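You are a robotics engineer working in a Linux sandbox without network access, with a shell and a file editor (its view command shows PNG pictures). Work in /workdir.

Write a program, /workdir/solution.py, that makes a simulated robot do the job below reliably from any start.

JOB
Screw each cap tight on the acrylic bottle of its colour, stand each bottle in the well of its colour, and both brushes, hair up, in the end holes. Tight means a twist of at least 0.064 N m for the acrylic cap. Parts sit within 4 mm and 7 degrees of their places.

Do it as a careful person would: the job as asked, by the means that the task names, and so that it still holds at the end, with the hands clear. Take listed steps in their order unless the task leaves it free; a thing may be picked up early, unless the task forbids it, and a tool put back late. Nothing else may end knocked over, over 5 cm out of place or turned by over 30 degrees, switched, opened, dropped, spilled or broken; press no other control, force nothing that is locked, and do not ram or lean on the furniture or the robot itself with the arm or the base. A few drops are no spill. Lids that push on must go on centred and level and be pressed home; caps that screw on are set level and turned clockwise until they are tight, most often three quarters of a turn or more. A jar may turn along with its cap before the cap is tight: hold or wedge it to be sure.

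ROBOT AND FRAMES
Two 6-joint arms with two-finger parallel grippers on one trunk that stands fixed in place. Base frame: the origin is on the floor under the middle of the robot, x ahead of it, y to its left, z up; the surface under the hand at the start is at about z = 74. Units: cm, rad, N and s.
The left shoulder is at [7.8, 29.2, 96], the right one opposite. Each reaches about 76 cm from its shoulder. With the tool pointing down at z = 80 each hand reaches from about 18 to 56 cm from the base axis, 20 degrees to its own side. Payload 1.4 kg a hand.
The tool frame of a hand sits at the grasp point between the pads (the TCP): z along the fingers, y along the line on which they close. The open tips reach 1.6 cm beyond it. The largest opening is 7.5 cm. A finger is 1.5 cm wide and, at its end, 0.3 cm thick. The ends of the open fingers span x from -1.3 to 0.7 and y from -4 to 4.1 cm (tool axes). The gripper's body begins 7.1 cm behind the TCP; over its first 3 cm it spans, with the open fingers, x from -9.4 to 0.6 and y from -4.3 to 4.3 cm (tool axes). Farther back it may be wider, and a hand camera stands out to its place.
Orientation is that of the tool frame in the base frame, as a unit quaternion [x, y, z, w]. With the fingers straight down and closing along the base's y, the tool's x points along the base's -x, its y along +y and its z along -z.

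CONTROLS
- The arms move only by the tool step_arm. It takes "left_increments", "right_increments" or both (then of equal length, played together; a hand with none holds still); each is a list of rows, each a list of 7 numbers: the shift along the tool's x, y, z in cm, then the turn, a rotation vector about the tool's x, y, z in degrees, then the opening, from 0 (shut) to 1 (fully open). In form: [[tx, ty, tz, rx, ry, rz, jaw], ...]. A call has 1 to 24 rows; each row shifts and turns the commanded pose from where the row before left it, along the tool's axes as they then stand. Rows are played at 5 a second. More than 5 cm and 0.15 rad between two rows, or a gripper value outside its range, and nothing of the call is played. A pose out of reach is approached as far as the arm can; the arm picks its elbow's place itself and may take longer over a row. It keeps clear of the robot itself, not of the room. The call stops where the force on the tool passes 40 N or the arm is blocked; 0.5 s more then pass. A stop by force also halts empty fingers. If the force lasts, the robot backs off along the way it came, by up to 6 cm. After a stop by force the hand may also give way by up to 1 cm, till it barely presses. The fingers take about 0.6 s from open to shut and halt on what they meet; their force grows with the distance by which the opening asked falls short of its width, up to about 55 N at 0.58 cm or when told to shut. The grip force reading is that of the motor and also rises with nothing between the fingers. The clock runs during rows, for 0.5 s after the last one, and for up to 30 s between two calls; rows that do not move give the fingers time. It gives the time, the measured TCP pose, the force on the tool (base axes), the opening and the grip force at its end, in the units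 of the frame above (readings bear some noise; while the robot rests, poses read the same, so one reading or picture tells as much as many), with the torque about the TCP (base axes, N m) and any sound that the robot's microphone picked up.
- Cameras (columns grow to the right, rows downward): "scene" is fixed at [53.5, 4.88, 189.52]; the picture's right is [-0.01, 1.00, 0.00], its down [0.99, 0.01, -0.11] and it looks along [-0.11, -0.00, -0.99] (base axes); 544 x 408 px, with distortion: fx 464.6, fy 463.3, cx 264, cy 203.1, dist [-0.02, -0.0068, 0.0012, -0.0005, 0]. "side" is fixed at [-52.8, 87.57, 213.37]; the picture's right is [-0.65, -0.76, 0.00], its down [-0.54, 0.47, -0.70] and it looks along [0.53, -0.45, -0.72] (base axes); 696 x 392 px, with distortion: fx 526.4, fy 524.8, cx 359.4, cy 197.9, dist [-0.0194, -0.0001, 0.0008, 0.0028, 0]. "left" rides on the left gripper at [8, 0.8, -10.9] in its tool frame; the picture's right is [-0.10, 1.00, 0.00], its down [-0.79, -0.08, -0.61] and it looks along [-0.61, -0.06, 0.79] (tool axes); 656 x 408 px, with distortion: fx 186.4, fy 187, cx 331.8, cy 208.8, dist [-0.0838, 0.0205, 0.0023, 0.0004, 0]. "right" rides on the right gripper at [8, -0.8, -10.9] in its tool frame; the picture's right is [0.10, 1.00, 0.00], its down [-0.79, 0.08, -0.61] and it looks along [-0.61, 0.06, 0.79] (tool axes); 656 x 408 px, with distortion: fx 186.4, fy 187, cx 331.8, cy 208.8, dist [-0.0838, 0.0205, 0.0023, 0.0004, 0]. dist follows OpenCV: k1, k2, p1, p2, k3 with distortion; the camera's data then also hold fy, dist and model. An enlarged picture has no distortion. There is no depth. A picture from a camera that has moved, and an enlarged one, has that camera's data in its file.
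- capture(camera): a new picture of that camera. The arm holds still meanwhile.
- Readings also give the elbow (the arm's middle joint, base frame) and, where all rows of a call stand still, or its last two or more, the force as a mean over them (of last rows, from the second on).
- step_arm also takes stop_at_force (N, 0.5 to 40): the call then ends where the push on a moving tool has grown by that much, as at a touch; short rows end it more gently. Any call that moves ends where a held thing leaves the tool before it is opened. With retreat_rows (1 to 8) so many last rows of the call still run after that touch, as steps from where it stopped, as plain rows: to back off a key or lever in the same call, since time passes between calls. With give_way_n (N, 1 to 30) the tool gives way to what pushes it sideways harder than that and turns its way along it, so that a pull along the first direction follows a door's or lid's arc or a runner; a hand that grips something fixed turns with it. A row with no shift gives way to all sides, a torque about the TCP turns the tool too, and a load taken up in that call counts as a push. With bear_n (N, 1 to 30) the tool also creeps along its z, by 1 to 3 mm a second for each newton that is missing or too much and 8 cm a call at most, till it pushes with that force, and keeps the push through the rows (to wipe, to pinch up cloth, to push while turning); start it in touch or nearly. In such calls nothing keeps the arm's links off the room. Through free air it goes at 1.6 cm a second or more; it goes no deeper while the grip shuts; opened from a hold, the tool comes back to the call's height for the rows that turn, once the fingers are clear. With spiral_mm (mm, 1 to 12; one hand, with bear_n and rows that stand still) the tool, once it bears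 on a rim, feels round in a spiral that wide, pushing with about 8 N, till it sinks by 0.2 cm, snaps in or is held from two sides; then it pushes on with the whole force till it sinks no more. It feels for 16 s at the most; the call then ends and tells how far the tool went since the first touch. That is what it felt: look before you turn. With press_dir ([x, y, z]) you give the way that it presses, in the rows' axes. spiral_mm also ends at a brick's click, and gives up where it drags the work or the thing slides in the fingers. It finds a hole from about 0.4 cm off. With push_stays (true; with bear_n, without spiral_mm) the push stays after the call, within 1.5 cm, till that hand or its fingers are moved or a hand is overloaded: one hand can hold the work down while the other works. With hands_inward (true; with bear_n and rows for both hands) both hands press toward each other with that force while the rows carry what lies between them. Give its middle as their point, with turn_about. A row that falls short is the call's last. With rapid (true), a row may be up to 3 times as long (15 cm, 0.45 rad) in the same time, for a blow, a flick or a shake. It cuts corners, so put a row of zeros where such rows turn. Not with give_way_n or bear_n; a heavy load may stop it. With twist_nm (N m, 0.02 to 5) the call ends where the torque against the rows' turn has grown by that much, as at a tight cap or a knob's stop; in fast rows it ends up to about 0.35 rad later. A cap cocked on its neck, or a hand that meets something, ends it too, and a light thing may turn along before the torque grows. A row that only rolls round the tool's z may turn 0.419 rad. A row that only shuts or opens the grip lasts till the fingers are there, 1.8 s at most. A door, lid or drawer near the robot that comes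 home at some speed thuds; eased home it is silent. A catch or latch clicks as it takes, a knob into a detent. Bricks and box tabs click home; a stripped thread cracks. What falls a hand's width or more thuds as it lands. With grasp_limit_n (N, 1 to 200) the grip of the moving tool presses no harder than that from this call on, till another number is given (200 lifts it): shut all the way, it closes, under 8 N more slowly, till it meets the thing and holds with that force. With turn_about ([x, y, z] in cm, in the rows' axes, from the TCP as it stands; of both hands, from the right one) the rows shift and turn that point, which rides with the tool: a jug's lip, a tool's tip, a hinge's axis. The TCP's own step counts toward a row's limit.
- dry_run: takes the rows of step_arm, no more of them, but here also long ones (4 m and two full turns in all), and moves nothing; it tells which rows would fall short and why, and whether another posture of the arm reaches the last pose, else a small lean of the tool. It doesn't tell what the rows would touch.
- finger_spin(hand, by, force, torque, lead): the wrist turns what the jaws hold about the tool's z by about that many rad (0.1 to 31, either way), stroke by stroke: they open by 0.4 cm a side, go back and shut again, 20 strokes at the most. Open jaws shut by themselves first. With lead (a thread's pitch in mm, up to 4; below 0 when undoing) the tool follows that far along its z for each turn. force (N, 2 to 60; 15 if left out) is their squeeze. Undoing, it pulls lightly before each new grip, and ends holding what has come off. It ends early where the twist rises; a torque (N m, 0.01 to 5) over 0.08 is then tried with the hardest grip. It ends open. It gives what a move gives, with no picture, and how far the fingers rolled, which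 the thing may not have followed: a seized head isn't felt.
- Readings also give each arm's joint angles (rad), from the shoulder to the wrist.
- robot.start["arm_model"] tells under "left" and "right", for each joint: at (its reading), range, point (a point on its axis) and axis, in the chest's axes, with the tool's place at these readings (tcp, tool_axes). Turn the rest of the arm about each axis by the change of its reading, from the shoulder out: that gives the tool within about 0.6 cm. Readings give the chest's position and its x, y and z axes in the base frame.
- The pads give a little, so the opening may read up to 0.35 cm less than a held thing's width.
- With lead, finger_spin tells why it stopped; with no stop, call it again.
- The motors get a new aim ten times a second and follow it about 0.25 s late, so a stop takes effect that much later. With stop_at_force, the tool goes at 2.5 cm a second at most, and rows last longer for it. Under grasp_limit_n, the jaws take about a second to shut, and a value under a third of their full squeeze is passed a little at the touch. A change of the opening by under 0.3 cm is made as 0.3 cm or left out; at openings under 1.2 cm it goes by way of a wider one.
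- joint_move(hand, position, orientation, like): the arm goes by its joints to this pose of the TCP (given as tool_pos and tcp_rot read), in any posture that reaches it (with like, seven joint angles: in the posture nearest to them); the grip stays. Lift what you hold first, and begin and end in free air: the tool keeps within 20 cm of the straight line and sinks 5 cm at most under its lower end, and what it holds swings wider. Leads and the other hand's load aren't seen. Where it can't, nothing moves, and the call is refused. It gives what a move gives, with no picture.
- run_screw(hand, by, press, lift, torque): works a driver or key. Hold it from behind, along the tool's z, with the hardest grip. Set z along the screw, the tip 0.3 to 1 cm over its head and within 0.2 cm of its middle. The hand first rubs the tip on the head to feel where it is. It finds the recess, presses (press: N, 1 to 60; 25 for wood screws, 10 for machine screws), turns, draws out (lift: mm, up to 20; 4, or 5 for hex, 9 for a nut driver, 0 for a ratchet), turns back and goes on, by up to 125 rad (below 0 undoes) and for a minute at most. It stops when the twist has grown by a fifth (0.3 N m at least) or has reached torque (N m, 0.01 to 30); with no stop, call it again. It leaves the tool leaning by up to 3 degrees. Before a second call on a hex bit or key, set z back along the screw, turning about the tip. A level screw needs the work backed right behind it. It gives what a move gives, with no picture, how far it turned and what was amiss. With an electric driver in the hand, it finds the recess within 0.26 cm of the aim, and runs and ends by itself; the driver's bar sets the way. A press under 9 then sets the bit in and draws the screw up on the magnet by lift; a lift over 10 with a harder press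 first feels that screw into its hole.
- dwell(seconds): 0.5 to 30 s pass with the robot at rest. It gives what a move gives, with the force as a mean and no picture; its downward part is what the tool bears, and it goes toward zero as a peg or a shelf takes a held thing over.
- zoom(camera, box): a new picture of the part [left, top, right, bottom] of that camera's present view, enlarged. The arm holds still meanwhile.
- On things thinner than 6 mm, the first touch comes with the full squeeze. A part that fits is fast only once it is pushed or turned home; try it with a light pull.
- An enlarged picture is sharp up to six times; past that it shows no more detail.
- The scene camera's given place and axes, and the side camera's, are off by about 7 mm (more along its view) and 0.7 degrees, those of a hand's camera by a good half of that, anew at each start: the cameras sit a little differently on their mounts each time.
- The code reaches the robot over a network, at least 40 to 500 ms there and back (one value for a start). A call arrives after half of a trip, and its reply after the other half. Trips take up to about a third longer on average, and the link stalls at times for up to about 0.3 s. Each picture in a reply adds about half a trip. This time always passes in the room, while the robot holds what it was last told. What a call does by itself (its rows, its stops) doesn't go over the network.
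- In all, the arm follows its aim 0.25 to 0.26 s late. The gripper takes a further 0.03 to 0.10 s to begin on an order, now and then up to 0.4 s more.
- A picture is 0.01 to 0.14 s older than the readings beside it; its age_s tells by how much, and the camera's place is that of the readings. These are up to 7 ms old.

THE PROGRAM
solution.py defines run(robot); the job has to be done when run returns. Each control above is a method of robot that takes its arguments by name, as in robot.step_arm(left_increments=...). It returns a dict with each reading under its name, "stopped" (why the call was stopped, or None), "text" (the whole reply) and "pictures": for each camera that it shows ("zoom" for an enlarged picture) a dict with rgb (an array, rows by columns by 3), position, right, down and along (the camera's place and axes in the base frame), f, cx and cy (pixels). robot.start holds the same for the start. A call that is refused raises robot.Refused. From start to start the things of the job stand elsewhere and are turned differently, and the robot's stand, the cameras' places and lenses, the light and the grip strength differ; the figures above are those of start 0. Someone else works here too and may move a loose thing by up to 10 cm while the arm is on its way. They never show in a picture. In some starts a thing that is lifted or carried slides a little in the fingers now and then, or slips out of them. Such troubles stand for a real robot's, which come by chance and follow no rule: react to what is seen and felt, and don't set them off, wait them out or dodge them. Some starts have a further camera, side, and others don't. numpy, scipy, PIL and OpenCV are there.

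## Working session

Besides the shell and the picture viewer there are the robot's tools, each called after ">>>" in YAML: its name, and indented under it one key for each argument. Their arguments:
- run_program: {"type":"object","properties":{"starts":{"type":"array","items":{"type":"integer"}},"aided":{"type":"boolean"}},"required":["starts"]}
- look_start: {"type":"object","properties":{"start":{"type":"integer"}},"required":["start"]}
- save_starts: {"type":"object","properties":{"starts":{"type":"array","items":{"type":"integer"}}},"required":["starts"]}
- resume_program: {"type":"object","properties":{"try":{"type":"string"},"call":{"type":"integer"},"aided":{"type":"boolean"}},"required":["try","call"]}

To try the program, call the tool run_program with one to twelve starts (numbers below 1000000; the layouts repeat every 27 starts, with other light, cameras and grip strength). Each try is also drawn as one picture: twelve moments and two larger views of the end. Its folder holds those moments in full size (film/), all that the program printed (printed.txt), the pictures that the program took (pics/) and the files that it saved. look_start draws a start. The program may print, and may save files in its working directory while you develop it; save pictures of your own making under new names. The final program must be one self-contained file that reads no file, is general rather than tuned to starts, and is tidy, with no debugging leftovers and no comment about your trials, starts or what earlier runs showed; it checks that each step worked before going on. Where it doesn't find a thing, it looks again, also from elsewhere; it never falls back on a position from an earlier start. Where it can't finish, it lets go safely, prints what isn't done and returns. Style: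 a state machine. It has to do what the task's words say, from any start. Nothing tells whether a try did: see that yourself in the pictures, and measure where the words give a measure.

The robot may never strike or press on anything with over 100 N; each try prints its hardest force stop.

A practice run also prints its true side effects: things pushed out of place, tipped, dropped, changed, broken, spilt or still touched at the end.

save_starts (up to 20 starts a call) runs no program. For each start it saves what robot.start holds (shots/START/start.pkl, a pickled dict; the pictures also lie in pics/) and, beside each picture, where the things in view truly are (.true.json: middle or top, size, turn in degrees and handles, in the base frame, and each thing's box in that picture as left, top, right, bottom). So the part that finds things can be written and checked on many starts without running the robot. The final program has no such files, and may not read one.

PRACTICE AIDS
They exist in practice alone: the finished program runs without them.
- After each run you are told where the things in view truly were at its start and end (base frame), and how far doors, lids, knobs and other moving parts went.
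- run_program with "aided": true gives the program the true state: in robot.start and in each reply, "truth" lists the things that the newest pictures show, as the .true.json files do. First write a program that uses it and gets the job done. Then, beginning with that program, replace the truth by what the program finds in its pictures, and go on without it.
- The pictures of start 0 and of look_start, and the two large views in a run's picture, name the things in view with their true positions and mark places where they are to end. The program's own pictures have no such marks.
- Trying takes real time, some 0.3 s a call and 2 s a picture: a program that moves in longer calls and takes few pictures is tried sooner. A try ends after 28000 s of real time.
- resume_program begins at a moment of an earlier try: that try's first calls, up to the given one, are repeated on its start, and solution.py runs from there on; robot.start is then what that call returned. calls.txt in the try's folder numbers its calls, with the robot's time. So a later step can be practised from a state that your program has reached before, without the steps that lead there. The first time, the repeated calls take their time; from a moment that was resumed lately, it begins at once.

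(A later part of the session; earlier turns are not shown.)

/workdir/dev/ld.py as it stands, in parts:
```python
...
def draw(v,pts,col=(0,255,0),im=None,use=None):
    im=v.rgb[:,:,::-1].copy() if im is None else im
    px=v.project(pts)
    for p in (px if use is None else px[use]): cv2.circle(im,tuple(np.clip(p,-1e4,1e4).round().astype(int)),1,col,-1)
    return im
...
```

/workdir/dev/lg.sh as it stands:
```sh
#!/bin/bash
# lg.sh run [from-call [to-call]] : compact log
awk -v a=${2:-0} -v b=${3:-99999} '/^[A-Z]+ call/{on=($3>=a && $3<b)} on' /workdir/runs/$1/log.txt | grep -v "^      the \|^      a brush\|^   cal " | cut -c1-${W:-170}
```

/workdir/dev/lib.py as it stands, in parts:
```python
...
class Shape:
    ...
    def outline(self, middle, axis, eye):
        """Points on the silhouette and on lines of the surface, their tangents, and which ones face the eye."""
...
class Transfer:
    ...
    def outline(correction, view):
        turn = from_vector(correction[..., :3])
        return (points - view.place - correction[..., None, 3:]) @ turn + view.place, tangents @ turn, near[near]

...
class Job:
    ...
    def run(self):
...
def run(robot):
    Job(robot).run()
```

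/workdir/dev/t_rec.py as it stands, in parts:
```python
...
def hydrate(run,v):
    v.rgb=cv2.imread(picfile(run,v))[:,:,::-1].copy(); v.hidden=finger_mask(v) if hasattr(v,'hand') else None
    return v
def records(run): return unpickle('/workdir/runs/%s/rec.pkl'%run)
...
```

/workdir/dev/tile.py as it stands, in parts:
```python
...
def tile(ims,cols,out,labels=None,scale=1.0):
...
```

```bash
cd /workdir && for s in 2 5 26 13; do echo "=== $s"; W=150 dev/lg.sh 021_start$s 60 | grep -v "L9.[0-9]* sp\|L10.[0-9]* sp" | awk '/ONTO/{on=1} /TIGHTEN/{t=1} on&&!t{print} t&&/stroke|TIGHT|CHOOSE|!!!/{print} t&&/CHOOSE/{exit}' | cut -c1-150; done; python3 dev/t_rec.py 021_start21 97 107 111
```

```text
=== 2
PICK call 85 t 163 cpu 17 the cap of well 2 left cost 3.59 lean 0 held 0 from [ 32.55 -17.51  75.66] -> [32.66 27.34 82.89] ONTO
      fit #91 cap L2.12 sp 0.25 share 0.95 n 63 paint 0.86 d [-0.1  -0.04  0.17] err [-0.09 -0.05  0.23] tilt 0.2/0
      settle 0.09/0.09 n97
      closed gap 2.67 off [ 0.06 -0.22  0.16]
PLACE call 98 t 195 cpu 17 
      fit #100 cap L2.12 sp 0.10 share 0.87 n 39 paint 0.86 d [0.05 0.06 0.06] err [ 0.15 -0.03 -0.06] tilt 0.4/0
      fit #100 cap L2.12 sp 0.50 share 1.00 n 41 paint 0.86 d [-0.14  0.08  0.29] err [-0.04 -0.    0.18] tilt 7.5/0
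    load [-0.21  0.06  1.29] [ 0.01 -0.   -1.  ] slid 0.09
      fit #102 cap L2.12 sp 0.10 share 0.92 n 44 paint 0.86 d [-0.08  0.07 -0.01] err [ 0.01 -0.05 -0.01] tilt 0.1/0
      fit #102 cap L2.12 sp 0.50 share 0.90 n 43 paint 0.86 d [-0.08  0.08 -0.01] err [ 0.01 -0.05 -0.  ] tilt 0.0/0
    load [-0.14  0.13  1.3 ] [ 0.01 -0.   -1.  ] slid 0.11
      fit #102 bottle L8.82 sp 0.25 share 0.85 n 66 paint 0.86 d [0.02 0.01 0.05] err [ 0.01 -0.03  0.05] tilt 1.1/0
      settle 0.04/0.07 n105
      down push 0: off [-0.12  0.06  0.11] F [ 1.4 -0.2  8.7]
      down push 6: off [-0.23  0.03 -0.11] F [ 0.4 -0.7  9.7]
      fit #109 bottle L8.82 sp 0.10 share 0.79 n 34 paint 0.86 d [0.06 0.05 0.09] err [0.08 0.02 0.15] tilt 1.3/0
      fit #109 bottle L8.82 sp 0.10 share 0.76 n 31 paint 0.86 d [ 0.05  0.06 -0.08] err [-0.05  0.02  1.21] tilt 1.0/0
    hangs False ([33.7, 27.5, 79.0], 139.0, 0)
      fit #111 bottle L8.82 sp 0.10 share 0.83 n 65 paint 0.86 d [0.09 0.13 0.11] err [0.11 0.1  0.16] tilt 1.4/0
      fit #111 bottle L8.82 sp 0.10 share 0.51 n 21 paint 0.00 d [ 0.2   0.11 -0.  ] err [0.03 0.15 4.25] tilt 0.9/0
    hangs False ([33.7, 27.5, 79.0], 139.0, 0)
      fit #112 cap L2.12 sp 0.10 share 0.54 n 26 paint 0.86 d [ 0.18 -0.02 -0.1 ] err [ 0.13  0.03 -0.16] tilt 1.4/8
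      fit #112 cap L2.12 sp 0.50 share 0.91 n 42 paint 0.86 d [-0.11  0.02  0.29] err [-0.15  0.07  0.23] tilt 12.9/8
    load [-0.03  0.15  1.01] [ 0.24  0.   -0.97] slid 0.43
      fit #112 bottle L8.82 sp 0.25 share 0.78 n 64 paint 0.86 d [0.04 0.14 0.06] err [0.13 0.11 0.06] tilt 1.1/0
      settle 0.07/0.07 n114
      down push 0: off [-0.15  0.01  0.07] F [0.4 0.8 6.1]
      down push 6: off [-0.35  0.03  0.07] F [-1.6  0.5  8.7]
      fit #118 bottle L8.82 sp 0.10 share 0.67 n 24 paint 0.62 d [ 0.19 -0.05  0.04] err [-0.08  0.06 -0.79] tilt 2.5/1
      fit #118 bottle L8.82 sp 0.10 share 0.89 n 33 paint 0.86 d [ 0.17 -0.02  0.04] err [-0.06  0.06  0.29] tilt 0.8/1
    hangs True ([34.1, 27.5, 79.9], 138.0, 1)
      down push 0: off [-0.28  0.01  0.2 ] F [4.  0.5 9.7]
    placed the bottle of well 2 [33.08 27.59 74.58]  ([34.2, 27.5, 84.0], 79.0, 0) ([34.2, 27.5, 79.0], 138.0, 0)
CHOOSE call 122 t 227 cpu 19 
TIGHTEN call 122 t 227 cpu 19 the bottle of well 2
    stroke 149 of 150 stopped False ([34.2, 27.5, 84.0], 79.0, 0) ([34.2, 27.5, 79.0], 138.0, 0)
    stroke 149 of 150 stopped False ([34.0, 27.4, 83.8], -71.0, 0) ([34.0, 27.4, 79.0], 135.0, 0)
    stroke 150 of 150 stopped False ([33.9, 27.4, 83.7], 139.0, 0) ([33.9, 27.4, 79.0], 132.0, 0)
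    stroke 149 of 150 stopped False ([33.8, 27.6, 83.6], -11.0, 0) ([33.8, 27.6, 79.0], 129.0, 0)
    stroke 125 of 140 stopped True ([33.6, 27.7, 83.5], -161.0, 0) ([33.6, 27.7, 79.0], 127.0, 0)
    stroke 11 of 30 stopped True ([33.4, 27.6, 83.4], 75.0, 0) ([33.4, 27.6, 79.0], 122.0, 0)
CHOOSE call 183 t 358 cpu 22 
=== 5
PICK call 120 t 233 cpu 20 the cap of well 2 left cost 1.68 lean 0 held 0 from [34.57  7.06 75.65] -> [44.21 25.24 83.1 ] ONTO
      fit #129 cap L2.12 sp 0.25 share 0.76 n 51 paint 0.86 d [-0.07  0.06  0.02] err [0.09 0.12 0.08] tilt 0.3/0
      settle 0.04/0.09 n130
      closed gap 2.67 off [-0.1   0.09 -0.11]
PLACE call 131 t 256 cpu 20 
      fit #133 cap L2.12 sp 0.10 share 0.98 n 42 paint 0.86 d [ 0.09  0.06 -0.  ] err [ 0.04 -0.04  0.03] tilt 0.2/1
      fit #133 cap L2.12 sp 0.50 share 0.93 n 38 paint 0.86 d [-0.03  0.07  0.14] err [-0.08 -0.03  0.17] tilt 6.2/1
    load [-0.21  0.08  1.08] [ 0.01 -0.   -1.  ] slid 0.11
      fit #135 cap L2.12 sp 0.10 share 0.93 n 43 paint 0.86 d [ 0.03 -0.   -0.07] err [ 0.07 -0.11  0.01] tilt 0.2/0
      fit #135 cap L2.12 sp 0.50 share 0.94 n 44 paint 0.86 d [ 0.04 -0.   -0.08] err [ 0.08 -0.12 -0.  ] tilt 0.4/0
    load [-0.23  0.09  1.15] [-0. -0. -1.] slid 0.08
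      fit #135 bottle L8.82 sp 0.25 share 0.78 n 69 paint 0.86 d [ 0.09 -0.13  0.08] err [ 0.22 -0.15  0.08] tilt 1.1/0
      settle 0.07/0.07 n137
      down push 0: off [ 0.02 -0.01  0.03] F [0.  0.4 2.3]
      down push 6: off [0.02 0.01 0.03] F [-6.1  0.7  8.4]
      fit #141 bottle L8.82 sp 0.10 share 0.63 n 26 paint 0.65 d [-0.02 -0.1   0.06] err [ 0.2  -0.15 -0.77] tilt 2.6/1
      fit #141 bottle L8.82 sp 0.10 share 0.97 n 39 paint 0.86 d [ 0.03 -0.02  0.06] err [ 0.06 -0.07  0.37] tilt 0.4/1
    hangs True ([43.7, 25.0, 79.9], 130.0, 1)
      down push 0: off [0.04 0.07 0.17] F [ 3.3 -0.2  8.5]
    placed the bottle of well 2 [44.6  25.06 74.74]  ([43.9, 24.9, 84.0], -29.0, 0) ([43.9, 24.9, 79.0], 129.0, 0)
CHOOSE call 145 t 275 cpu 21 
TIGHTEN call 145 t 275 cpu 21 the bottle of well 2
    stroke 149 of 150 stopped False ([43.9, 24.9, 84.0], -29.0, 0) ([43.9, 24.9, 79.0], 129.0, 0)
    stroke 149 of 150 stopped False ([44.0, 25.1, 83.8], -179.0, 0) ([44.0, 25.1, 79.0], 129.0, 0)
    stroke 149 of 150 stopped False ([43.9, 25.1, 83.7], 31.0, 0) ([43.9, 25.1, 79.0], 128.0, 0)
    stroke 149 of 150 stopped False ([44.0, 25.3, 83.6], -119.0, 0) ([44.0, 25.3, 79.0], 126.0, 0)
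    stroke 123 of 140 stopped True ([43.9, 25.3, 83.5], 91.0, 0) ([43.9, 25.3, 79.0], 125.0, 0)
    stroke 5 of 30 stopped True ([43.9, 25.3, 83.4], -32.0, 0) ([43.9, 25.3, 79.0], 123.0, 0)
CHOOSE call 208 t 399 cpu 24 
=== 26
PICK call 106 t 216 cpu 19 the cap of well 2 right cost 1.94 lean 0 held 0 from [ 24.17 -22.91  75.53] -> [ 26.14 -15.16  83.1 ] ONTO
      fit #114 cap L2.12 sp 0.25 share 0.95 n 63 paint 0.86 d [ 0.2   0.08 -0.09] err [ 0.07 -0.07 -0.03] tilt 0.1/0
      settle 0.01/0.09 n115
      closed gap 2.69 off [-0.03  0.02 -0.06]
PLACE call 116 t 240 cpu 19 
      fit #118 cap L2.12 sp 0.10 share 0.95 n 39 paint 0.86 d [-0.04  0.01 -0.  ] err [ 0.08  0.21 -0.04] tilt 0.7/0
      fit #118 cap L2.12 sp 0.50 share 0.93 n 37 paint 0.86 d [-0.27 -0.11  0.31] err [-0.15  0.09  0.27] tilt 6.7/0
    load [-0.    0.03  1.13] [-0.01 -0.   -1.  ] slid 0.05
      fit #120 cap L2.12 sp 0.10 share 0.93 n 42 paint 0.86 d [-0.09  0.02  0.04] err [ 0.13  0.03 -0.04] tilt 0.1/0
      fit #120 cap L2.12 sp 0.50 share 0.79 n 34 paint 0.86 d [-0.13 -0.01  0.13] err [0.09 0.   0.06] tilt 0.7/0
    load [0.06 0.09 1.09] [ 0.  0. -1.] slid 0.1
      fit #120 bottle L8.82 sp 0.25 share 0.74 n 67 paint 0.86 d [0.26 0.11 0.03] err [0.08 0.04 0.03] tilt 0.3/0
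      settle 0.01/0.07 n121
      down push 0: off [-0.01  0.06 -0.09] F [1.1 0.8 1. ]
      down push 6: off [-0.1  -0.05 -0.13] F [-2.1 -0.3  1.9]
      fit #125 bottle L8.82 sp 0.10 share 0.77 n 33 paint 0.86 d [ 0.24 -0.03  0.03] err [ 0.32  0.12 -1.23] tilt 0.8/0
      fit #125 bottle L8.82 sp 0.10 share 0.85 n 34 paint 0.86 d [0.12 0.02 0.04] err [0.14 0.04 0.04] tilt 0.2/0
    hangs True ([27.1, -17.0, 80.3], 77.0, 0)
      down push 0: off [-0.02  0.07 -0.03] F [ 0.7 -1.1  3. ]
    placed the bottle of well 2 [ 26.32 -15.03  74.6 ]  ([27.1, -17.0, 84.0], -172.0, 0) ([27.1, -17.0, 79.0], 77.0, 0)
CHOOSE call 129 t 259 cpu 20 
TIGHTEN call 129 t 259 cpu 20 the bottle of well 2
    stroke 149 of 150 stopped False ([27.1, -17.0, 84.0], -172.0, 0) ([27.1, -17.0, 79.0], 77.0, 0)
    stroke 149 of 150 stopped False ([27.1, -17.3, 83.8], 38.0, 0) ([27.1, -17.3, 79.0], 76.0, 0)
    stroke 149 of 150 stopped False ([27.1, -17.2, 83.7], -113.0, 0) ([27.1, -17.2, 79.0], 73.0, 0)
    stroke 149 of 150 stopped False ([27.1, -17.1, 83.6], 97.0, 0) ([27.1, -17.1, 79.0], 70.0, 0)
    stroke 136 of 140 stopped True ([27.0, -17.0, 83.5], -53.0, 0) ([27.0, -17.0, 79.0], 67.0, 0)
    stroke 13 of 30 stopped True ([26.6, -17.3, 83.4], 172.0, 0) ([26.6, -17.3, 79.0], 51.0, 0)
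CHOOSE call 190 t 389 cpu 23 
=== 13
PICK call 198 t 435 cpu 26 the cap of well 2 left cost 1.80 lean 10 held -10 from [39.58 12.59 75.79] -> [47.38 28.5  82.99] ONTO
      fit #207 cap L2.12 sp 0.25 share 0.70 n 44 paint 0.86 d [-0.14 -0.11 -0.08] err [ 0.13 -0.05 -0.02] tilt 0.5/0
      settle 0.05/0.09 n208
      closed gap 2.70 off [-0.1   0.01 -0.21]
PLACE call 209 t 461 cpu 26 
      fit #211 cap L2.12 sp 0.10 share 0.93 n 42 paint 0.86 d [ 0.07  0.05 -0.03] err [-0.14 -0.09  0.18] tilt 0.2/1
      fit #211 cap L2.12 sp 0.50 share 0.98 n 46 paint 0.86 d [ 0.25  0.06 -0.21] err [ 0.04 -0.07  0.01] tilt 7.7/1
    load [-0.15  0.05  1.03] [-0.17  0.   -0.99] slid 0.09
      fit #213 cap L2.12 sp 0.10 share 0.91 n 43 paint 0.86 d [ 0.13  0.08 -0.1 ] err [-0.01 -0.12  0.09] tilt 0.2/1
      fit #213 cap L2.12 sp 0.50 share 0.91 n 43 paint 0.86 d [ 0.18  0.07 -0.15] err [ 0.04 -0.13  0.05] tilt 0.4/1
    load [-0.26  0.12  1.15] [-0.17  0.   -0.99] slid 0.19
      fit #213 bottle L8.82 sp 0.25 share 0.88 n 80 paint 0.86 d [-0.24 -0.3   0.05] err [ 0.07 -0.12  0.05] tilt 0.5/0
      settle 0.18/0.15 n216
      fit #217 cap L2.12 sp 0.10 share 0.96 n 46 paint 0.86 d [ 0.04  0.   -0.  ] err [-0.01 -0.07  0.07] tilt 0.4/1
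      fit #217 cap L2.12 sp 0.50 share 0.96 n 46 paint 0.86 d [ 0.05 -0.   -0.02] err [ 0.01 -0.08  0.06] tilt 0.4/1
    load [-0.3   0.12  1.17] [-0.16  0.   -0.99] slid 0.04
      fit #217 bottle L8.82 sp 0.25 share 0.87 n 79 paint 0.86 d [-0.02  0.09  0.07] err [ 0.09 -0.04  0.07] tilt 0.5/0
      settle 0.06/0.07 n218
      down push 0: off [ 0.06 -0.    0.23] F [-0.9  1.   7.8]
      down push 6: off [ 0.14 -0.   -0.11] F [-0.3  0.7  7.5]
      fit #222 bottle L8.82 sp 0.10 share 0.60 n 30 paint 0.84 d [ 0.2  -0.08  0.05] err [ 0.39 -0.12 -0.88] tilt 1.6/1
      fit #222 bottle L8.82 sp 0.10 share 0.91 n 39 paint 0.86 d [0.12 0.   0.09] err [ 0.16 -0.05  0.18] tilt 0.6/1
    hangs True ([46.4, 27.8, 80.0], -151.0, 1)
      down push 0: off [-0.12  0.03 -0.01] F [0.2 0.4 4.6]
    placed the bottle of well 2 [47.23 28.26 74.64]  ([46.4, 27.9, 84.0], 141.0, 0) ([46.4, 27.9, 79.0], -151.0, 0)
CHOOSE call 226 t 485 cpu 27 
TIGHTEN call 226 t 485 cpu 27 the bottle of well 2
    stroke 149 of 150 stopped False ([46.4, 27.9, 84.0], 141.0, 0) ([46.4, 27.9, 79.0], -151.0, 0)
    stroke 6 of 150 stopped True ([46.6, 27.8, 83.8], -9.0, 0) ([46.6, 27.8, 79.0], -152.0, 0)
    stroke 29 of 30 stopped False ([46.6, 27.8, 83.8], -14.0, 0) ([46.6, 27.8, 79.0], -152.0, 0)
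    stroke 149 of 150 stopped False ([46.7, 28.3, 83.8], -44.0, 0) ([46.7, 28.3, 79.0], -152.0, 0)
    stroke 149 of 150 stopped False ([46.5, 28.4, 83.7], 166.0, 0) ([46.5, 28.4, 79.0], -153.0, 0)
    stroke 8 of 150 stopped True ([46.4, 28.8, 83.6], 16.0, 0) ([46.4, 28.8, 79.0], -155.0, 0)
    stroke 29 of 30 stopped False ([46.4, 28.8, 83.6], 10.0, 0) ([46.4, 28.8, 79.0], -154.0, 0)
    stroke 149 of 150 stopped False ([46.4, 29.0, 83.5], -20.0, 0) ([46.4, 29.0, 79.0], -155.0, 0)
    stroke 69 of 70 stopped False ([46.3, 29.2, 83.4], -170.0, 0) ([46.3, 29.2, 79.0], -156.0, 0)
    stroke 3 of 30 stopped True ([46.1, 29.3, 83.4], 120.0, 0) ([46.1, 29.3, 79.0], -172.0, 0)
    stroke 3 of 30 stopped True ([46.1, 29.3, 83.4], 118.0, 0) ([46.1, 29.3, 79.0], -174.0, 0)
CHOOSE call 327 t 658 cpu 32 
```

View /workdir/view/a.png

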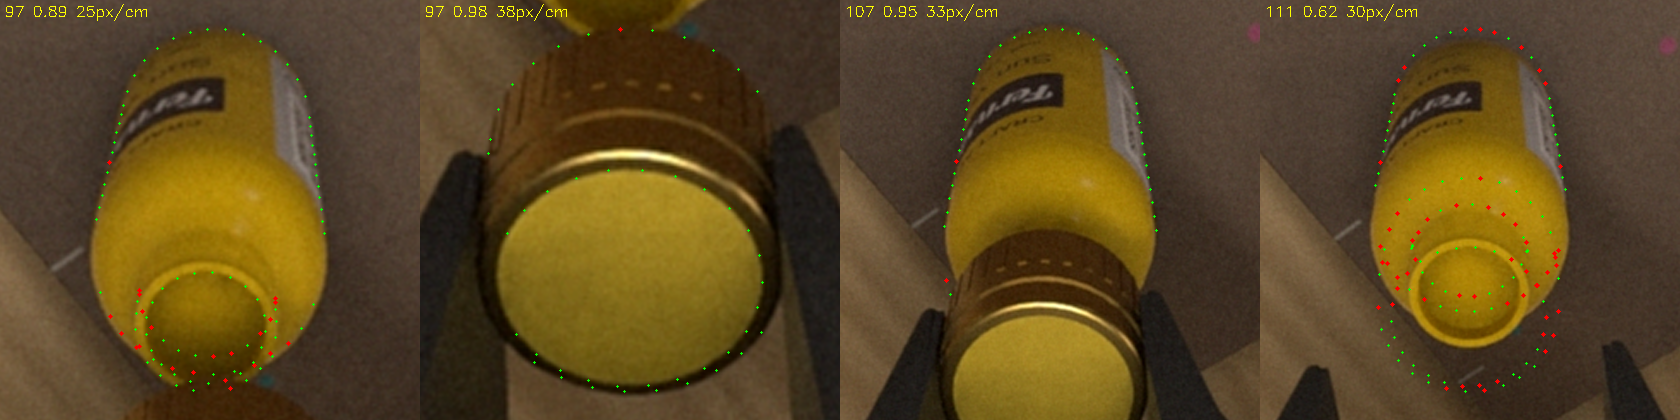

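```bash
cd /workdir && ls runs/021_start21 runs/021_start21/pics | head -30; cat dev/t_sends.py; python3 dev/t_sends.py 021_start21 97 111;  python3 dev/t_sends.py 021_start1 140 149
```

```text
runs/021_start21:
calls.txt
ck_112.pkl
ck_162.pkl
ck_168.pkl
ck_203.pkl
ck_224.pkl
ck_249.pkl
ck_265.pkl
ck_301.pkl
ck_316.pkl
ck_352.pkl
ck_365.pkl
ck_401.pkl
ck_49.pkl
ck_84.pkl
film
film.png
log.txt
pics
printed.txt
rec.pkl
sends.pkl
solution.py

runs/021_start21/pics:
000_left.json
000_left.png
000_right.json
000_right.png
import sys; sys.path.insert(0,'/workdir/dev')
from ld import *
S=unpickle('runs/%s/sends.pkl'%sys.argv[1]); a,b=int(sys.argv[2]),int(sys.argv[3])
for s in S:
    if a<=s['n']<=b:
        A=s['aims'][-1]; p=forward(s['side'],np.array([A,s['q']]))[0]
        print(s['n'],'%.0f'%s['t'],s['side'],'/'.join(s['where'][:3])[:28].ljust(28),len(s['aims']),'q',s['q'],'aim-q',np.round((A-s['q'])*1000).astype(int),'d',p[0]-p[1],'F',s['force'],(s['stopped'] or '')[:20])
98 202 1 follow/glide/line_up         8 q [-0.06  0.79  1.2   1.11  1.6   0.91] aim-q [ 1  1  8 -9 -7  7] d [ 0.03 -0.17 -0.2 ] F [-0.7 -0.3  2.4] 
99 203 1 settle/line_up/seat          3 q [-0.06  0.79  1.2   1.11  1.6   0.91] aim-q [ 0 -4 10 -9 -7  7] d [-0.01 -0.15 -0.05] F [1.4 0.5 2.5] 
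100 204 1 settle/line_up/seat          3 q [-0.06  0.78  1.21  1.11  1.6   0.91] aim-q [-1 -5 13 -9 -7  6] d [-0.07 -0.12 -0.06] F [2.8 0.6 1.2] 
101 206 1 settle/line_up/seat          3 q [-0.06  0.79  1.21  1.11  1.6   0.91] aim-q [  0  -8   6 -11  -9   6] d [ 0.18 -0.13  0.17] F [7.5 0.8 0.6] 
102 207 1 settle/line_up/seat          3 q [-0.06  0.78  1.2   1.11  1.6   0.91] aim-q [ 0 -7  7 -8 -8  5] d [ 0.07 -0.16  0.13] F [-2.4 -0.1 -2.5] 
103 208 1 settle/line_up/seat          3 q [-0.06  0.78  1.21  1.11  1.6   0.91] aim-q [-1 -6  1 -6 -8  4] d [ 0.2  -0.12  0.25] F [ 4.7 -0.2 -1. ] 
104 210 1 follow/glide/seat            4 q [-0.06  0.79  1.22  1.1   1.6   0.91] aim-q [ -1   3   9 -18  -8 -11] d [ 0.09 -0.05 -0.35] F [4.  0.3 6.4] 
105 211 1 follow/glide/seat            3 q [-0.06  0.79  1.23  1.09  1.6   0.9 ] aim-q [  0  13   6 -17   7  -8] d [ 0.04  0.12 -0.75] F [ 6.3  0.6 12. ] 
106 213 1 follow/glide/seat            4 q [-0.06  0.78  1.2   1.12  1.6   0.91] aim-q [ 0 -6 -4  9  9  1] d [-0.04  0.17  0.33] F [ 1.1  0.3 -3. ] 
108 215 1 follow/glide/seat            5 q [-0.06  0.79  1.23  1.09  1.61  0.91] aim-q [ -1   9   4 -18   6  -4] d [ 0.19  0.16 -0.52] F [5.6 0.8 9.3] 
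109 216 1 grip/let_go/place            2 q [-0.06  0.8   1.23  1.09  1.6   0.9 ] aim-q [  1  -1   7 -16   8  -2] d [ 0.17  0.11 -0.17] F [-8.4  0.1  0.2] 
110 218 1 follow/glide/let_go          6 q [-0.06  0.77  1.14  1.21  1.6   0.9 ] aim-q [ 0 -5 -1  3  9  1] d [-0.01  0.12  0.23] F [ 0.5  0.9 -3.6] 
141 298 1 follow/glide/line_up         9 q [-0.28  0.43  1.81  0.96  1.55  0.01] aim-q [ 0  8 -3 -2  8  4] d [ 0.03  0.13 -0.19] F [-0.1 -0.3  2.2] 
142 300 1 follow/glide/seat            4 q [-0.27  0.44  1.82  0.94  1.55  0.02] aim-q [  0  12  -1 -12   6  -2] d [ 0.14  0.16 -0.39] F [0.  0.4 7. ] 
143 301 1 follow/glide/seat            3 q [-0.28  0.45  1.82  0.94  1.55  0.01] aim-q [ -1  13   5 -32  -6  -6] d [ 0.43  0.1  -0.64] F [-4.  -0.9 12.2] 
144 302 1 follow/glide/seat            4 q [-0.28  0.43  1.8   0.98  1.55  0.01] aim-q [ 2 -1 -7  8  3 10] d [ 0.06 -0.03  0.18] F [ 1.4  0.5 -4.2] 
146 305 1 follow/glide/seat            6 q [-0.27  0.44  1.82  0.93  1.55  0.02] aim-q [  0  13   0 -15   4   8] d [ 0.17  0.08 -0.47] F [ 4.3  0.9 10.6] 
147 307 1 grip/let_go/place            2 q [-0.28  0.44  1.82  0.94  1.55  0.01] aim-q [  1  15   4 -22   5   9] d [ 0.21  0.07 -0.62] F [-0.5  0.1 -0.2] 
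148 309 1 follow/glide/let_go          6 q [-0.27  0.4   1.75  1.05  1.55  0.02] aim-q [-2 -1 -9 12  5  8] d [0.   0.11 0.27] F [-0.2  0.6 -2.9] 
```

```bash
cd /workdir && W=170 dev/lg.sh 021_start13 320 | grep -v "L9.[0-9]* sp" | head -60; echo ======; W=170 dev/lg.sh 021_start5 200 | grep -v "L9.[0-9]* sp" | head -90
```

```text
CHOOSE call 327 t 658 cpu 32 
PICK call 327 t 658 cpu 34 the bottle of well 2 left cost 2.98 lean 40 held -40 from [47.06 29.84 79.4 ] -> [53.33 -6.92 75.2 ] 
      settle 0.12/0.09 n336
      closed gap 3.42 off [-0.08  0.1  -0.05]
PLACE call 337 t 677 cpu 34 
    load [0.08 0.01 1.42] [-0.63 -0.   -0.78] slid 0.37
    load [ 0.5  -0.07  1.67] [-0.64  0.   -0.77] slid 0.53
      stand #341 None
  !!! Trouble('the stand is not to be seen where it should be') 
RECOVER call 341 t 685 cpu 35 
    load [0.08 0.07 1.38] [-0.7   0.   -0.71] slid 0.75
    load [0.04 0.07 1.36] [-0.71  0.   -0.71] slid 0.05
    load [0.12 0.06 1.31] [-0.71  0.   -0.71] slid 0.1
      settle 0.14/0.15 n350
    load [0.16 0.1  1.3 ] [-0.71  0.   -0.7 ] slid 0.06
      settle 0.19/0.20 n353
      down push 0: off [-0.29  0.06 -0.28] F [-0.8 -0.5  3.2]
    placed the bottle of well 2 [47.23 30.51 74.2 ]  ([46.2, 30.0, 79.0], -175.0, 0) None
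SURVEY call 357 t 708 cpu 36 
      stand #359 (array([-0.01, -0.02, -0.05]), np.float64(-0.02))
CHOOSE call 391 t 757 cpu 40 
PICK call 391 t 757 cpu 42 the bottle of well 2 left cost 3.07 lean 39 held -40 from [46.85 30.53 79.26] -> [53.33 -6.92 75.2 ] 
      settle 0.07/0.09 n400
      closed gap 3.42 off [-0.01  0.   -0.04]
PLACE call 401 t 779 cpu 42 
    load [0.38 0.03 1.41] [-0.64 -0.01 -0.77] slid 0.24
    load [ 0.66 -0.07  1.92] [-0.8   0.01 -0.6 ] slid 1.42
      stand #405 None
  !!! Trouble('the stand is not to be seen where it should be') 
RECOVER call 405 t 787 cpu 43 
    load [0.33 0.03 1.72] [-0.8   0.01 -0.6 ] slid 0.4
    load [0.35 0.08 1.15] [-0.8   0.01 -0.6 ] slid 0.6
      settle 0.05/0.15 n412
    load [0.41 0.07 1.09] [-0.81  0.01 -0.59] slid 0.13
      settle 0.15/0.20 n415
      down push 0: off [-0.36  0.08 -0.43] F [ 0.1 -0.2  2.6]
    placed the bottle of well 2 [47.39 30.63 74.36]  ([45.9, 30.1, 79.0], -170.0, 0) None
SURVEY call 419 t 807 cpu 43 
      stand #421 (array([-0.01, -0.02, -0.05]), np.float64(-0.02))
CHOOSE call 453 t 862 cpu 48 
PICK call 453 t 862 cpu 49 the bottle of well 2 left cost 3.95 lean 49 held -50 from [46.55 30.63 79.55] -> [53.33 -6.92 75.2 ] 
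  !!! Trouble('the bottle of well 2 is not to be seen where it should be') 
RECOVER call 458 t 874 cpu 50 
SURVEY call 459 t 876 cpu 50 
      stand #461 (array([-0.01, -0.02, -0.05]), np.float64(-0.02))
CHOOSE call 493 t 927 cpu 55 
PICK call 493 t 927 cpu 56 the bottle of well 2 left cost 3.26 lean 39 held -40 from [46.51 30.61 79.49] -> [53.33 -6.92 75.2 ] 
      settle 0.05/0.09 n502
      closed gap 3.38 off [0.17 0.1  0.04]
PLACE call 503 t 948 cpu 56 
    load [0.53 0.02 1.18] [-0.65 -0.   -0.76] slid 0.08
    load [0.53 0.02 1.18] [-0.65 -0.   -0.76] slid None
  !!! Trouble('the bottle of well 2 is not to be seen in the fingers') 
RECOVER call 507 t 955 cpu 57 
   [call 509 step_arm stopped: stopped in row 16 (left hand): the force on the tool passed its limit at 50 N (the readings are from after the stop); the commanded pose is
   [call 509 {'stops so far': '1, the hardest at 50 N', 'stopped in row 16 (left hand)': 'the force on the tool passed its limit at 50 N (the readings are from after the 
  !!! Trouble('the left arm was stopped: stopped in row 16 (left hand): the force on the tool passed its limit at 50 N (the readings are from after the stop); the command
RECOVER call 509 t 961 cpu 57 
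   [call 510 {'stops so far': '1, the hardest at 50 N'}]
   [call 511 step_arm stopped: stopped in row 13 (left hand): the force on the tool passed its limit at 42 N (the readings are from after the stop); the commanded pose is
======
CHOOSE call 208 t 399 cpu 24 
PICK call 208 t 399 cpu 24 the bottle of well 2 left cost 2.62 lean 35 held -35 from [44.34 25.34 79.46] -> [ 48.56 -12.25  75.2 ] 
      settle 0.08/0.09 n217
      closed gap 3.34 off [ 0.17 -0.06  0.06]
PLACE call 218 t 414 cpu 25 
    load [0.52 0.01 1.21] [-0.57  0.   -0.82] slid 0.1
    load [ 0.52 -0.04  1.24] [-0.57  0.01 -0.82] slid 0.09
      stand #222 (array([ 0.08, -0.06,  0.18]), np.float64(0.1))
      settle 0.12/0.15 n225
    load [ 0.53 -0.    1.27] [-0.57  0.01 -0.82] slid 0.04
      stand #226 (array([ 0.1 , -0.02,  0.11]), np.float64(0.02))
      settle 0.07/0.07 n228
      down push 0: off [ 0.09 -0.23  0.51] F [-2.6  3.5  6.6]
    load [ 0.48 -0.02  0.91] [-0.6   0.02 -0.8 ] slid 0.48
      stand #231 (array([0.16, 0.01, 0.26]), np.float64(0.08))
      settle 0.16/0.15 n233
    load [0.65 0.01 0.96] [-0.62  0.01 -0.79] slid 0.25
      stand #234 (array([ 0.05, -0.17,  0.3 ]), np.float64(-0.06))
      settle 0.15/0.15 n236
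    load [ 0.65 -0.    0.95] [-0.62  0.01 -0.79] slid 0.03
      stand #237 (array([-0.  , -0.17,  0.3 ]), np.float64(0.03))
      settle 0.12/0.07 n244
      down push 0: off [ 0.27 -0.22  0.48] F [-7.   7.3  5.1]
      down push 0: off [ 0.42 -0.64  0.53] F [-7.   6.8  0.9]
    load [ 0.67 -0.02  0.82] [-0.64  0.02 -0.77] slid 0.25
      stand #248 (array([ 0.1 , -0.05,  0.34]), np.float64(0.04))
      settle 0.08/0.15 n251
    load [ 0.7  -0.02  0.85] [-0.65  0.01 -0.76] slid 0.07
      stand #252 (array([0.17, 0.01, 0.28]), np.float64(0.14))
      settle 0.09/0.07 n256
      down push 0: off [ 0.28 -0.26  0.53] F [-0.5  1.1  6. ]
    load [ 0.67 -0.03  0.83] [-0.66  0.01 -0.75] slid 0.09
      stand #259 (array([ 0.07, -0.1 ,  0.34]), np.float64(0.12))
      settle 0.06/0.07 n264
      down push 0: off [ 0.24 -0.34  0.49] F [-7.4  7.9  5.7]
      down push 0: off [ 0.61 -0.6   0.81] F [ 1.4 -1.5  3.2]
  !!! Trouble("the bottle of well 2 doesn't go into its place") 
RECOVER call 267 t 479 cpu 28 
    load [ 0.81 -0.05  1.01] [-0.67  0.02 -0.75] slid 0.24
    load [ 0.77 -0.04  1.1 ] [-0.67  0.02 -0.74] slid 0.15
      settle 0.11/0.15 n275
    load [ 0.75 -0.04  1.16] [-0.68  0.03 -0.73] slid 0.11
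      settle 0.15/0.20 n278
      down push 0: off [ 0.11 -0.08  0.16] F [-4.2  0.3  8.5]
    placed the bottle of well 2 [44.28 25.4  74.44]  ([43.2, 25.3, 79.0], 135.0, 0) None
SURVEY call 282 t 500 cpu 29 
      stand #284 (array([-0.03, -0.  , -0.04]), np.float64(-0.02))
CHOOSE call 316 t 547 cpu 34 
PICK call 316 t 547 cpu 35 the bottle of well 2 left cost 3.10 lean 40 held -40 from [43.61 25.41 79.54] -> [ 48.56 -12.25  75.2 ] 
      settle 0.07/0.09 n325
      closed gap 3.34 off [0.04 0.   0.1 ]
PLACE call 326 t 568 cpu 36 
    load [0.32 0.01 1.18] [-0.63  0.   -0.78] slid 0.29
    load [ 0.3  -0.02  1.19] [-0.62  0.01 -0.78] slid 0.1
      stand #330 (array([ 0.07, -0.01,  0.06]), np.float64(-0.02))
      settle 0.13/0.07 n338
      down push 0: off [ 0.37 -0.35  0.68] F [-2.1  1.6  7.9]
    load [ 0.36 -0.03  1.12] [-0.63  0.01 -0.77] slid 0.16
      stand #341 (array([0.11, 0.02, 0.31]), np.float64(0.17))
      settle 0.16/0.15 n343
    load [ 0.32 -0.01  1.11] [-0.64  0.01 -0.77] slid 0.06
      stand #344 (array([ 0.12, -0.  ,  0.31]), np.float64(0.22))
      settle 0.05/0.07 n348
      down push 0: off [ 0.13 -0.21  0.53] F [-5.4  4.3  6.3]
    load [ 0.33 -0.    1.14] [-0.64  0.01 -0.77] slid 0.04
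      stand #351 (array([ 0.12, -0.  ,  0.28]), np.float64(0.16))
      settle 0.08/0.07 n355
      down push 0: off [ 0.23 -0.29  0.52] F [0.5 0.8 6.9]
    load [ 0.31 -0.01  1.1 ] [-0.65  0.01 -0.76] slid 0.09
      stand #358 (array([ 0.06, -0.08,  0.33]), np.float64(-0.02))
      settle 0.09/0.07 n365
      down push 0: off [ 0.17 -0.3   0.49] F [-4.6  4.2  6.5]
      down push 0: off [ 0.52 -0.35  0.41] F [ 0.  -0.9  3.4]
    placed the bottle of well 2 [ 48.67 -12.47  75.39] home ([47.9, -12.3, 79.6], 90.0, 0) None
CHOOSE call 370 t 626 cpu 38 
PICK call 370 t 626 cpu 38 a brush left cost 8.07 lean 18 held -80 from [36.34 -6.66 76.29] -> [48.49  8.45 75.2 ] 
      fit #375 brush L19.50 sp 0.15 share 1.00 n 52 paint 0.96 d [ 0.01 -0.12  0.02] err [ 0.01 -0.19  0.01] tilt 90.4/90
      settle 0.17/0.09 n383
      closed gap 1.01 off [ 0.15 -0.16  0.21]
PLACE call 384 t 649 cpu 38 
      fit #387 brush L19.50 sp 0.10 share 0.95 n 35 paint 0.85 d [-0.    0.    0.04] err [ 0.2  -0.28 -0.21] tilt 0.5/1
      fit #387 brush L19.50 sp 0.50 share 1.00 n 35 paint 0.82 d [-0.22  0.45  0.25] err [-0.01  0.17  0.01] tilt 0.8/1
    load [ 0.35 -0.    1.03] [-0.99  0.   -0.17] slid 0.04
      fit #389 brush L19.50 sp 0.10 share 0.97 n 36 paint 0.76 d [0.   0.01 0.01] err [ 0.13 -0.5  -0.19] tilt 0.5/1
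      fit #389 brush L19.50 sp 0.50 share 1.00 n 35 paint 0.69 d [-0.21  0.43  0.19] err [-0.08 -0.08 -0.01] tilt 0.5/1
    load [0.34 0.   1.02] [-0.99  0.   -0.17] slid 0.01
      stand #389 (array([-0.16, -0.04, -0.13]), np.float64(-0.14))
      settle 0.02/0.07 n392
      down push 0: off [-0.02 -0.   -0.2 ] F [0.6 0.1 3.9]
      down push 0: off [ 0.05 -0.12  0.04] F [-4.6  1.7  5.5]
```

```bash
cd /workdir && W=170 dev/lg.sh 021_start13 327 512 | grep  "fit\|stand\|PICK\|PLACE\|RECOV" | head -60; W=170 dev/lg.sh 021_start5 208 267 | grep  "fit\|stand\|down" | awk 'NR<30'; python3 - <<'E'
import sys; sys.path.insert(0,'/workdir/dev')
from t_rec import *
ims=[];labs=[]
for run,calls in(('021_start13',[339,341,403,405,505,507]),('021_start5',[222,226,231]),('021_start1',[321,323,327])):
    R=records(run)
    for c in calls:
        rs=[r for r in R if r['views'][0].call==c and r['slack']<.01]
        if not rs: continue
        r=rs[0]; v=hydrate(run,r['views'][0]); p,t,u=r['out'].shape.outline(r['out'].middle,r['out'].axis,v.place)
        ims.append(draw(v,p,use=u)); labs.append('%s %d'%(run[4:],c))
tile(ims,3,'view/a.png',labs)
E
```

```text
PICK call 327 t 658 cpu 34 the bottle of well 2 left cost 2.98 lean 40 held -40 from [47.06 29.84 79.4 ] -> [53.33 -6.92 75.2 ] 
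      fit #332 bottle L9.85 sp 0.25 share 0.74 n 64 paint 0.85 d [-0.02 -0.03 -0.41] err [ 0.17 -0.02 -0.41] tilt 0.4/0
PLACE call 337 t 677 cpu 34 
      fit #339 bottle L9.85 sp 0.10 share 0.94 n 62 paint 0.28 d [ 0.23 -0.22  0.01] err [-1.42  1.03 -4.1 ] tilt 1.5/5
      fit #339 bottle L9.85 sp 0.50 share 0.95 n 63 paint 0.31 d [ 0.33 -0.33 -0.02] err [-1.32  0.93 -4.13] tilt 3.1/5
      fit #341 bottle L9.85 sp 0.10 share 0.75 n 49 paint 0.32 d [-0.16  0.06 -0.47] err [ 1.27 -1.31  1.26] tilt 1.7/6
      fit #341 bottle L9.85 sp 0.50 share 0.87 n 54 paint 0.32 d [-0.24  0.13 -0.52] err [ 1.17 -1.22  1.21] tilt 0.9/6
      stand #341 None
  !!! Trouble('the stand is not to be seen where it should be') 
RECOVER call 341 t 685 cpu 35 
      fit #344 bottle L9.85 sp 0.10 share 0.73 n 47 paint 0.88 d [0.06 0.11 0.34] err [ 0.09 -0.01 -0.35] tilt 0.6/5
      fit #344 bottle L9.85 sp 0.50 share 1.00 n 55 paint 0.59 d [0.14 0.14 0.49] err [ 0.13  0.02 -0.2 ] tilt 5.6/5
      fit #346 bottle L9.85 sp 0.10 share 1.00 n 60 paint 0.58 d [0.01 0.   0.04] err [ 0.25 -0.1  -0.26] tilt 1.1/0
      fit #346 bottle L9.85 sp 0.50 share 1.00 n 56 paint 0.60 d [ 0.04 -0.    0.04] err [ 0.27 -0.1  -0.26] tilt 1.5/0
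      fit #348 bottle L9.85 sp 0.10 share 0.90 n 53 paint 0.47 d [-0.09 -0.01 -0.02] err [ 0.38 -0.1  -0.39] tilt 1.2/0
      fit #348 bottle L9.85 sp 0.50 share 0.93 n 57 paint 0.47 d [-0.1  -0.01 -0.01] err [ 0.38 -0.1  -0.38] tilt 1.2/0
      fit #351 bottle L9.85 sp 0.10 share 0.95 n 56 paint 0.39 d [-0.04  0.04 -0.02] err [ 0.37 -0.14 -0.33] tilt 0.4/0
      fit #351 bottle L9.85 sp 0.50 share 0.92 n 57 paint 0.39 d [-0.02  0.04 -0.02] err [ 0.38 -0.14 -0.33] tilt 0.9/0
      fit #357 bottle L9.85 sp 0.25 share 0.77 n 55 paint 0.60 d [-0.48 -0.02 -0.4 ] err [ 0.32 -0.03 -0.4 ] tilt 0.2/0
      stand #359 (array([-0.01, -0.02, -0.05]), np.float64(-0.02))
PICK call 391 t 757 cpu 42 the bottle of well 2 left cost 3.07 lean 39 held -40 from [46.85 30.53 79.26] -> [53.33 -6.92 75.2 ] 
      fit #396 bottle L9.85 sp 0.25 share 0.81 n 73 paint 0.82 d [ 0.33 -0.07 -0.39] err [ 0.19 -0.09 -0.4 ] tilt 0.2/0
PLACE call 401 t 779 cpu 42 
      fit #403 bottle L9.85 sp 0.10 share 0.97 n 62 paint 0.56 d [ 0.12 -0.08 -0.16] err [-0.65  0.43 -2.23] tilt 1.7/2
      fit #403 bottle L9.85 sp 0.50 share 0.98 n 65 paint 0.59 d [ 0.24 -0.2  -0.2 ] err [-0.55  0.33 -2.27] tilt 3.8/2
      fit #405 bottle L9.85 sp 0.10 share 0.53 n 34 paint 0.31 d [-0.1  -0.02 -0.48] err [ 2.95 -2.3   3.9 ] tilt 7.2/15
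      fit #405 bottle L9.85 sp 0.50 share 0.77 n 46 paint 0.44 d [ 0.07 -0.21 -0.55] err [ 3.03 -2.41  3.83] tilt 5.2/15
      stand #405 None
  !!! Trouble('the stand is not to be seen where it should be') 
RECOVER call 405 t 787 cpu 43 
      fit #408 bottle L9.85 sp 0.10 share 0.76 n 52 paint 0.80 d [0.04 0.1  0.38] err [ 0.63 -0.04 -0.59] tilt 0.7/4
      fit #408 bottle L9.85 sp 0.50 share 0.90 n 56 paint 0.49 d [-0.41  0.15  0.68] err [ 0.16  0.01 -0.29] tilt 2.8/4
      fit #410 bottle L9.85 sp 0.10 share 0.92 n 60 paint 0.58 d [-0.46  0.05  0.33] err [ 0.45 -0.12 -0.52] tilt 1.1/3
      fit #410 bottle L9.85 sp 0.50 share 0.91 n 59 paint 0.63 d [-0.47  0.06  0.37] err [ 0.42 -0.1  -0.49] tilt 3.2/3
      fit #413 bottle L9.85 sp 0.10 share 0.89 n 59 paint 0.79 d [-0.08 -0.01 -0.01] err [ 0.44 -0.06 -0.5 ] tilt 0.7/3
      fit #413 bottle L9.85 sp 0.50 share 0.86 n 57 paint 0.81 d [-0.07 -0.01  0.  ] err [ 0.43 -0.06 -0.48] tilt 2.0/3
      fit #419 bottle L9.85 sp 0.25 share 0.72 n 48 paint 0.00 d [-0.3   0.08 -0.24] err [ 0.79 -0.03 -0.24] tilt 0.2/0
      stand #421 (array([-0.01, -0.02, -0.05]), np.float64(-0.02))
PICK call 453 t 862 cpu 49 the bottle of well 2 left cost 3.95 lean 49 held -50 from [46.55 30.63 79.55] -> [53.33 -6.92 75.2 ] 
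      fit #458 bottle L9.85 sp 0.25 share 0.65 n 51 paint 0.10 d [ 0.46 -0.1   0.02] err [ 0.29 -0.1   0.02] tilt 0.1/0
      fit #458 bottle L9.85 sp 0.80 share 0.64 n 51 paint 0.60 d [ 0.76 -0.1  -0.18] err [ 0.6  -0.1  -0.18] tilt 0.3/0
RECOVER call 458 t 874 cpu 50 
      stand #461 (array([-0.01, -0.02, -0.05]), np.float64(-0.02))
PICK call 493 t 927 cpu 56 the bottle of well 2 left cost 3.26 lean 39 held -40 from [46.51 30.61 79.49] -> [53.33 -6.92 75.2 ] 
      fit #498 bottle L9.85 sp 0.25 share 0.74 n 66 paint 0.85 d [ 0.24 -0.05 -0.36] err [ 0.08 -0.11 -0.36] tilt 0.3/0
      fit #500 bottle L9.85 sp 0.25 share 0.85 n 66 paint 0.79 d [ 0.21  0.01 -0.06] err [ 0.3  -0.09 -0.42] tilt 0.3/0
PLACE call 503 t 948 cpu 56 
      fit #505 bottle L9.85 sp 0.10 share 0.97 n 60 paint 0.50 d [ 0.07 -0.04 -0.  ] err [-0.61  0.46 -1.92] tilt 1.9/2
      fit #505 bottle L9.85 sp 0.50 share 0.97 n 60 paint 0.50 d [ 0.1  -0.07 -0.01] err [-0.58  0.43 -1.93] tilt 2.5/2
      fit #507 bottle L9.85 sp 0.10 share 0.59 n 38 paint 0.33 d [ 0.   -0.11 -0.52] err [ 2.11 -1.98  2.23] tilt 4.9/10
      fit #507 bottle L9.85 sp 0.50 share 0.75 n 41 paint 0.39 d [-0.22  0.06 -0.66] err [ 1.81 -1.77  2.08] tilt 4.8/10
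RECOVER call 507 t 955 cpu 57 
RECOVER call 509 t 961 cpu 57 
RECOVER call 511 t 965 cpu 57 
      fit #213 bottle L9.85 sp 0.25 share 0.72 n 70 paint 0.60 d [ 0.39 -0.16 -0.2 ] err [ 0.51 -0.24 -0.2 ] tilt 0.5/0
      fit #215 bottle L9.85 sp 0.25 share 0.73 n 70 paint 0.60 d [-0.05  0.04 -0.15] err [ 0.5  -0.18 -0.15] tilt 0.7/0
      fit #220 bottle L9.85 sp 0.10 share 0.83 n 49 paint 0.50 d [ 0.05 -0.02  0.02] err [ 0.61 -0.36 -0.  ] tilt 0.3/1
      fit #220 bottle L9.85 sp 0.50 share 0.80 n 48 paint 0.50 d [ 0.04 -0.03  0.03] err [ 0.61 -0.36 -0.  ] tilt 0.6/1
      fit #222 bottle L9.85 sp 0.10 share 0.76 n 48 paint 0.43 d [-0.02 -0.05 -0.03] err [ 0.52 -0.49  0.03] tilt 0.5/2
      fit #222 bottle L9.85 sp 0.50 share 0.85 n 52 paint 0.43 d [-0.09  0.01  0.02] err [ 0.45 -0.43  0.09] tilt 1.2/2
      stand #222 (array([ 0.08, -0.06,  0.18]), np.float64(0.1))
      fit #226 bottle L9.85 sp 0.10 share 0.83 n 50 paint 0.56 d [ 0.03  0.02 -0.03] err [ 0.53 -0.53 -0.06] tilt 0.2/1
      fit #226 bottle L9.85 sp 0.50 share 0.73 n 44 paint 0.50 d [ 0.35 -0.28 -0.02] err [ 0.81 -0.77 -0.04] tilt 8.2/1
      stand #226 (array([ 0.1 , -0.02,  0.11]), np.float64(0.02))
      down push 0: off [ 0.09 -0.23  0.51] F [-2.6  3.5  6.6]
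      fit #231 bottle L9.85 sp 0.10 share 0.78 n 38 paint 0.43 d [-0.13  0.1   0.32] err [ 0.54 -0.39  0.25] tilt 2.4/7
      fit #231 bottle L9.85 sp 0.50 share 0.83 n 40 paint 0.43 d [-0.14  0.12  0.33] err [ 0.52 -0.36  0.25] tilt 3.3/7
      stand #231 (array([0.16, 0.01, 0.26]), np.float64(0.08))
      fit #234 bottle L9.85 sp 0.10 share 0.82 n 40 paint 0.50 d [-0.06  0.1  -0.13] err [ 0.29 -0.51  0.28] tilt 0.6/5
      fit #234 bottle L9.85 sp 0.50 share 0.88 n 52 paint 0.50 d [-0.05  0.1  -0.14] err [ 0.3  -0.49  0.27] tilt 1.2/5
      stand #234 (array([ 0.05, -0.17,  0.3 ]), np.float64(-0.06))
      fit #237 bottle L9.85 sp 0.10 share 0.88 n 49 paint 0.43 d [-0.02 -0.01  0.02] err [ 0.35 -0.56  0.23] tilt 0.2/4
      fit #237 bottle L9.85 sp 0.50 share 0.84 n 46 paint 0.43 d [-0.02 -0.01  0.01] err [ 0.35 -0.55  0.23] tilt 0.2/4
      stand #237 (array([-0.  , -0.17,  0.3 ]), np.float64(0.03))
      down push 0: off [ 0.27 -0.22  0.48] F [-7.   7.3  5.1]
      down push 0: off [ 0.42 -0.64  0.53] F [-7.   6.8  0.9]
      fit #248 bottle L9.85 sp 0.10 share 0.80 n 47 paint 0.00 d [-0.08  0.05  0.08] err [ 0.42 -0.42  0.33] tilt 2.1/9
      fit #248 bottle L9.85 sp 0.50 share 0.81 n 46 paint 0.50 d [-0.02  0.03  0.04] err [ 0.48 -0.43  0.29] tilt 4.2/9
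      stand #248 (array([ 0.1 , -0.05,  0.34]), np.float64(0.04))
      fit #252 bottle L9.85 sp 0.10 share 0.77 n 44 paint 0.00 d [-0.    0.01 -0.03] err [ 0.47 -0.35  0.27] tilt 0.7/7
      fit #252 bottle L9.85 sp 0.50 share 0.81 n 47 paint 0.43 d [ 0.03  0.01 -0.06] err [ 0.5  -0.34  0.24] tilt 2.0/7
      stand #252 (array([0.17, 0.01, 0.28]), np.float64(0.14))
      down push 0: off [ 0.28 -0.26  0.53] F [-0.5  1.1  6. ]
```

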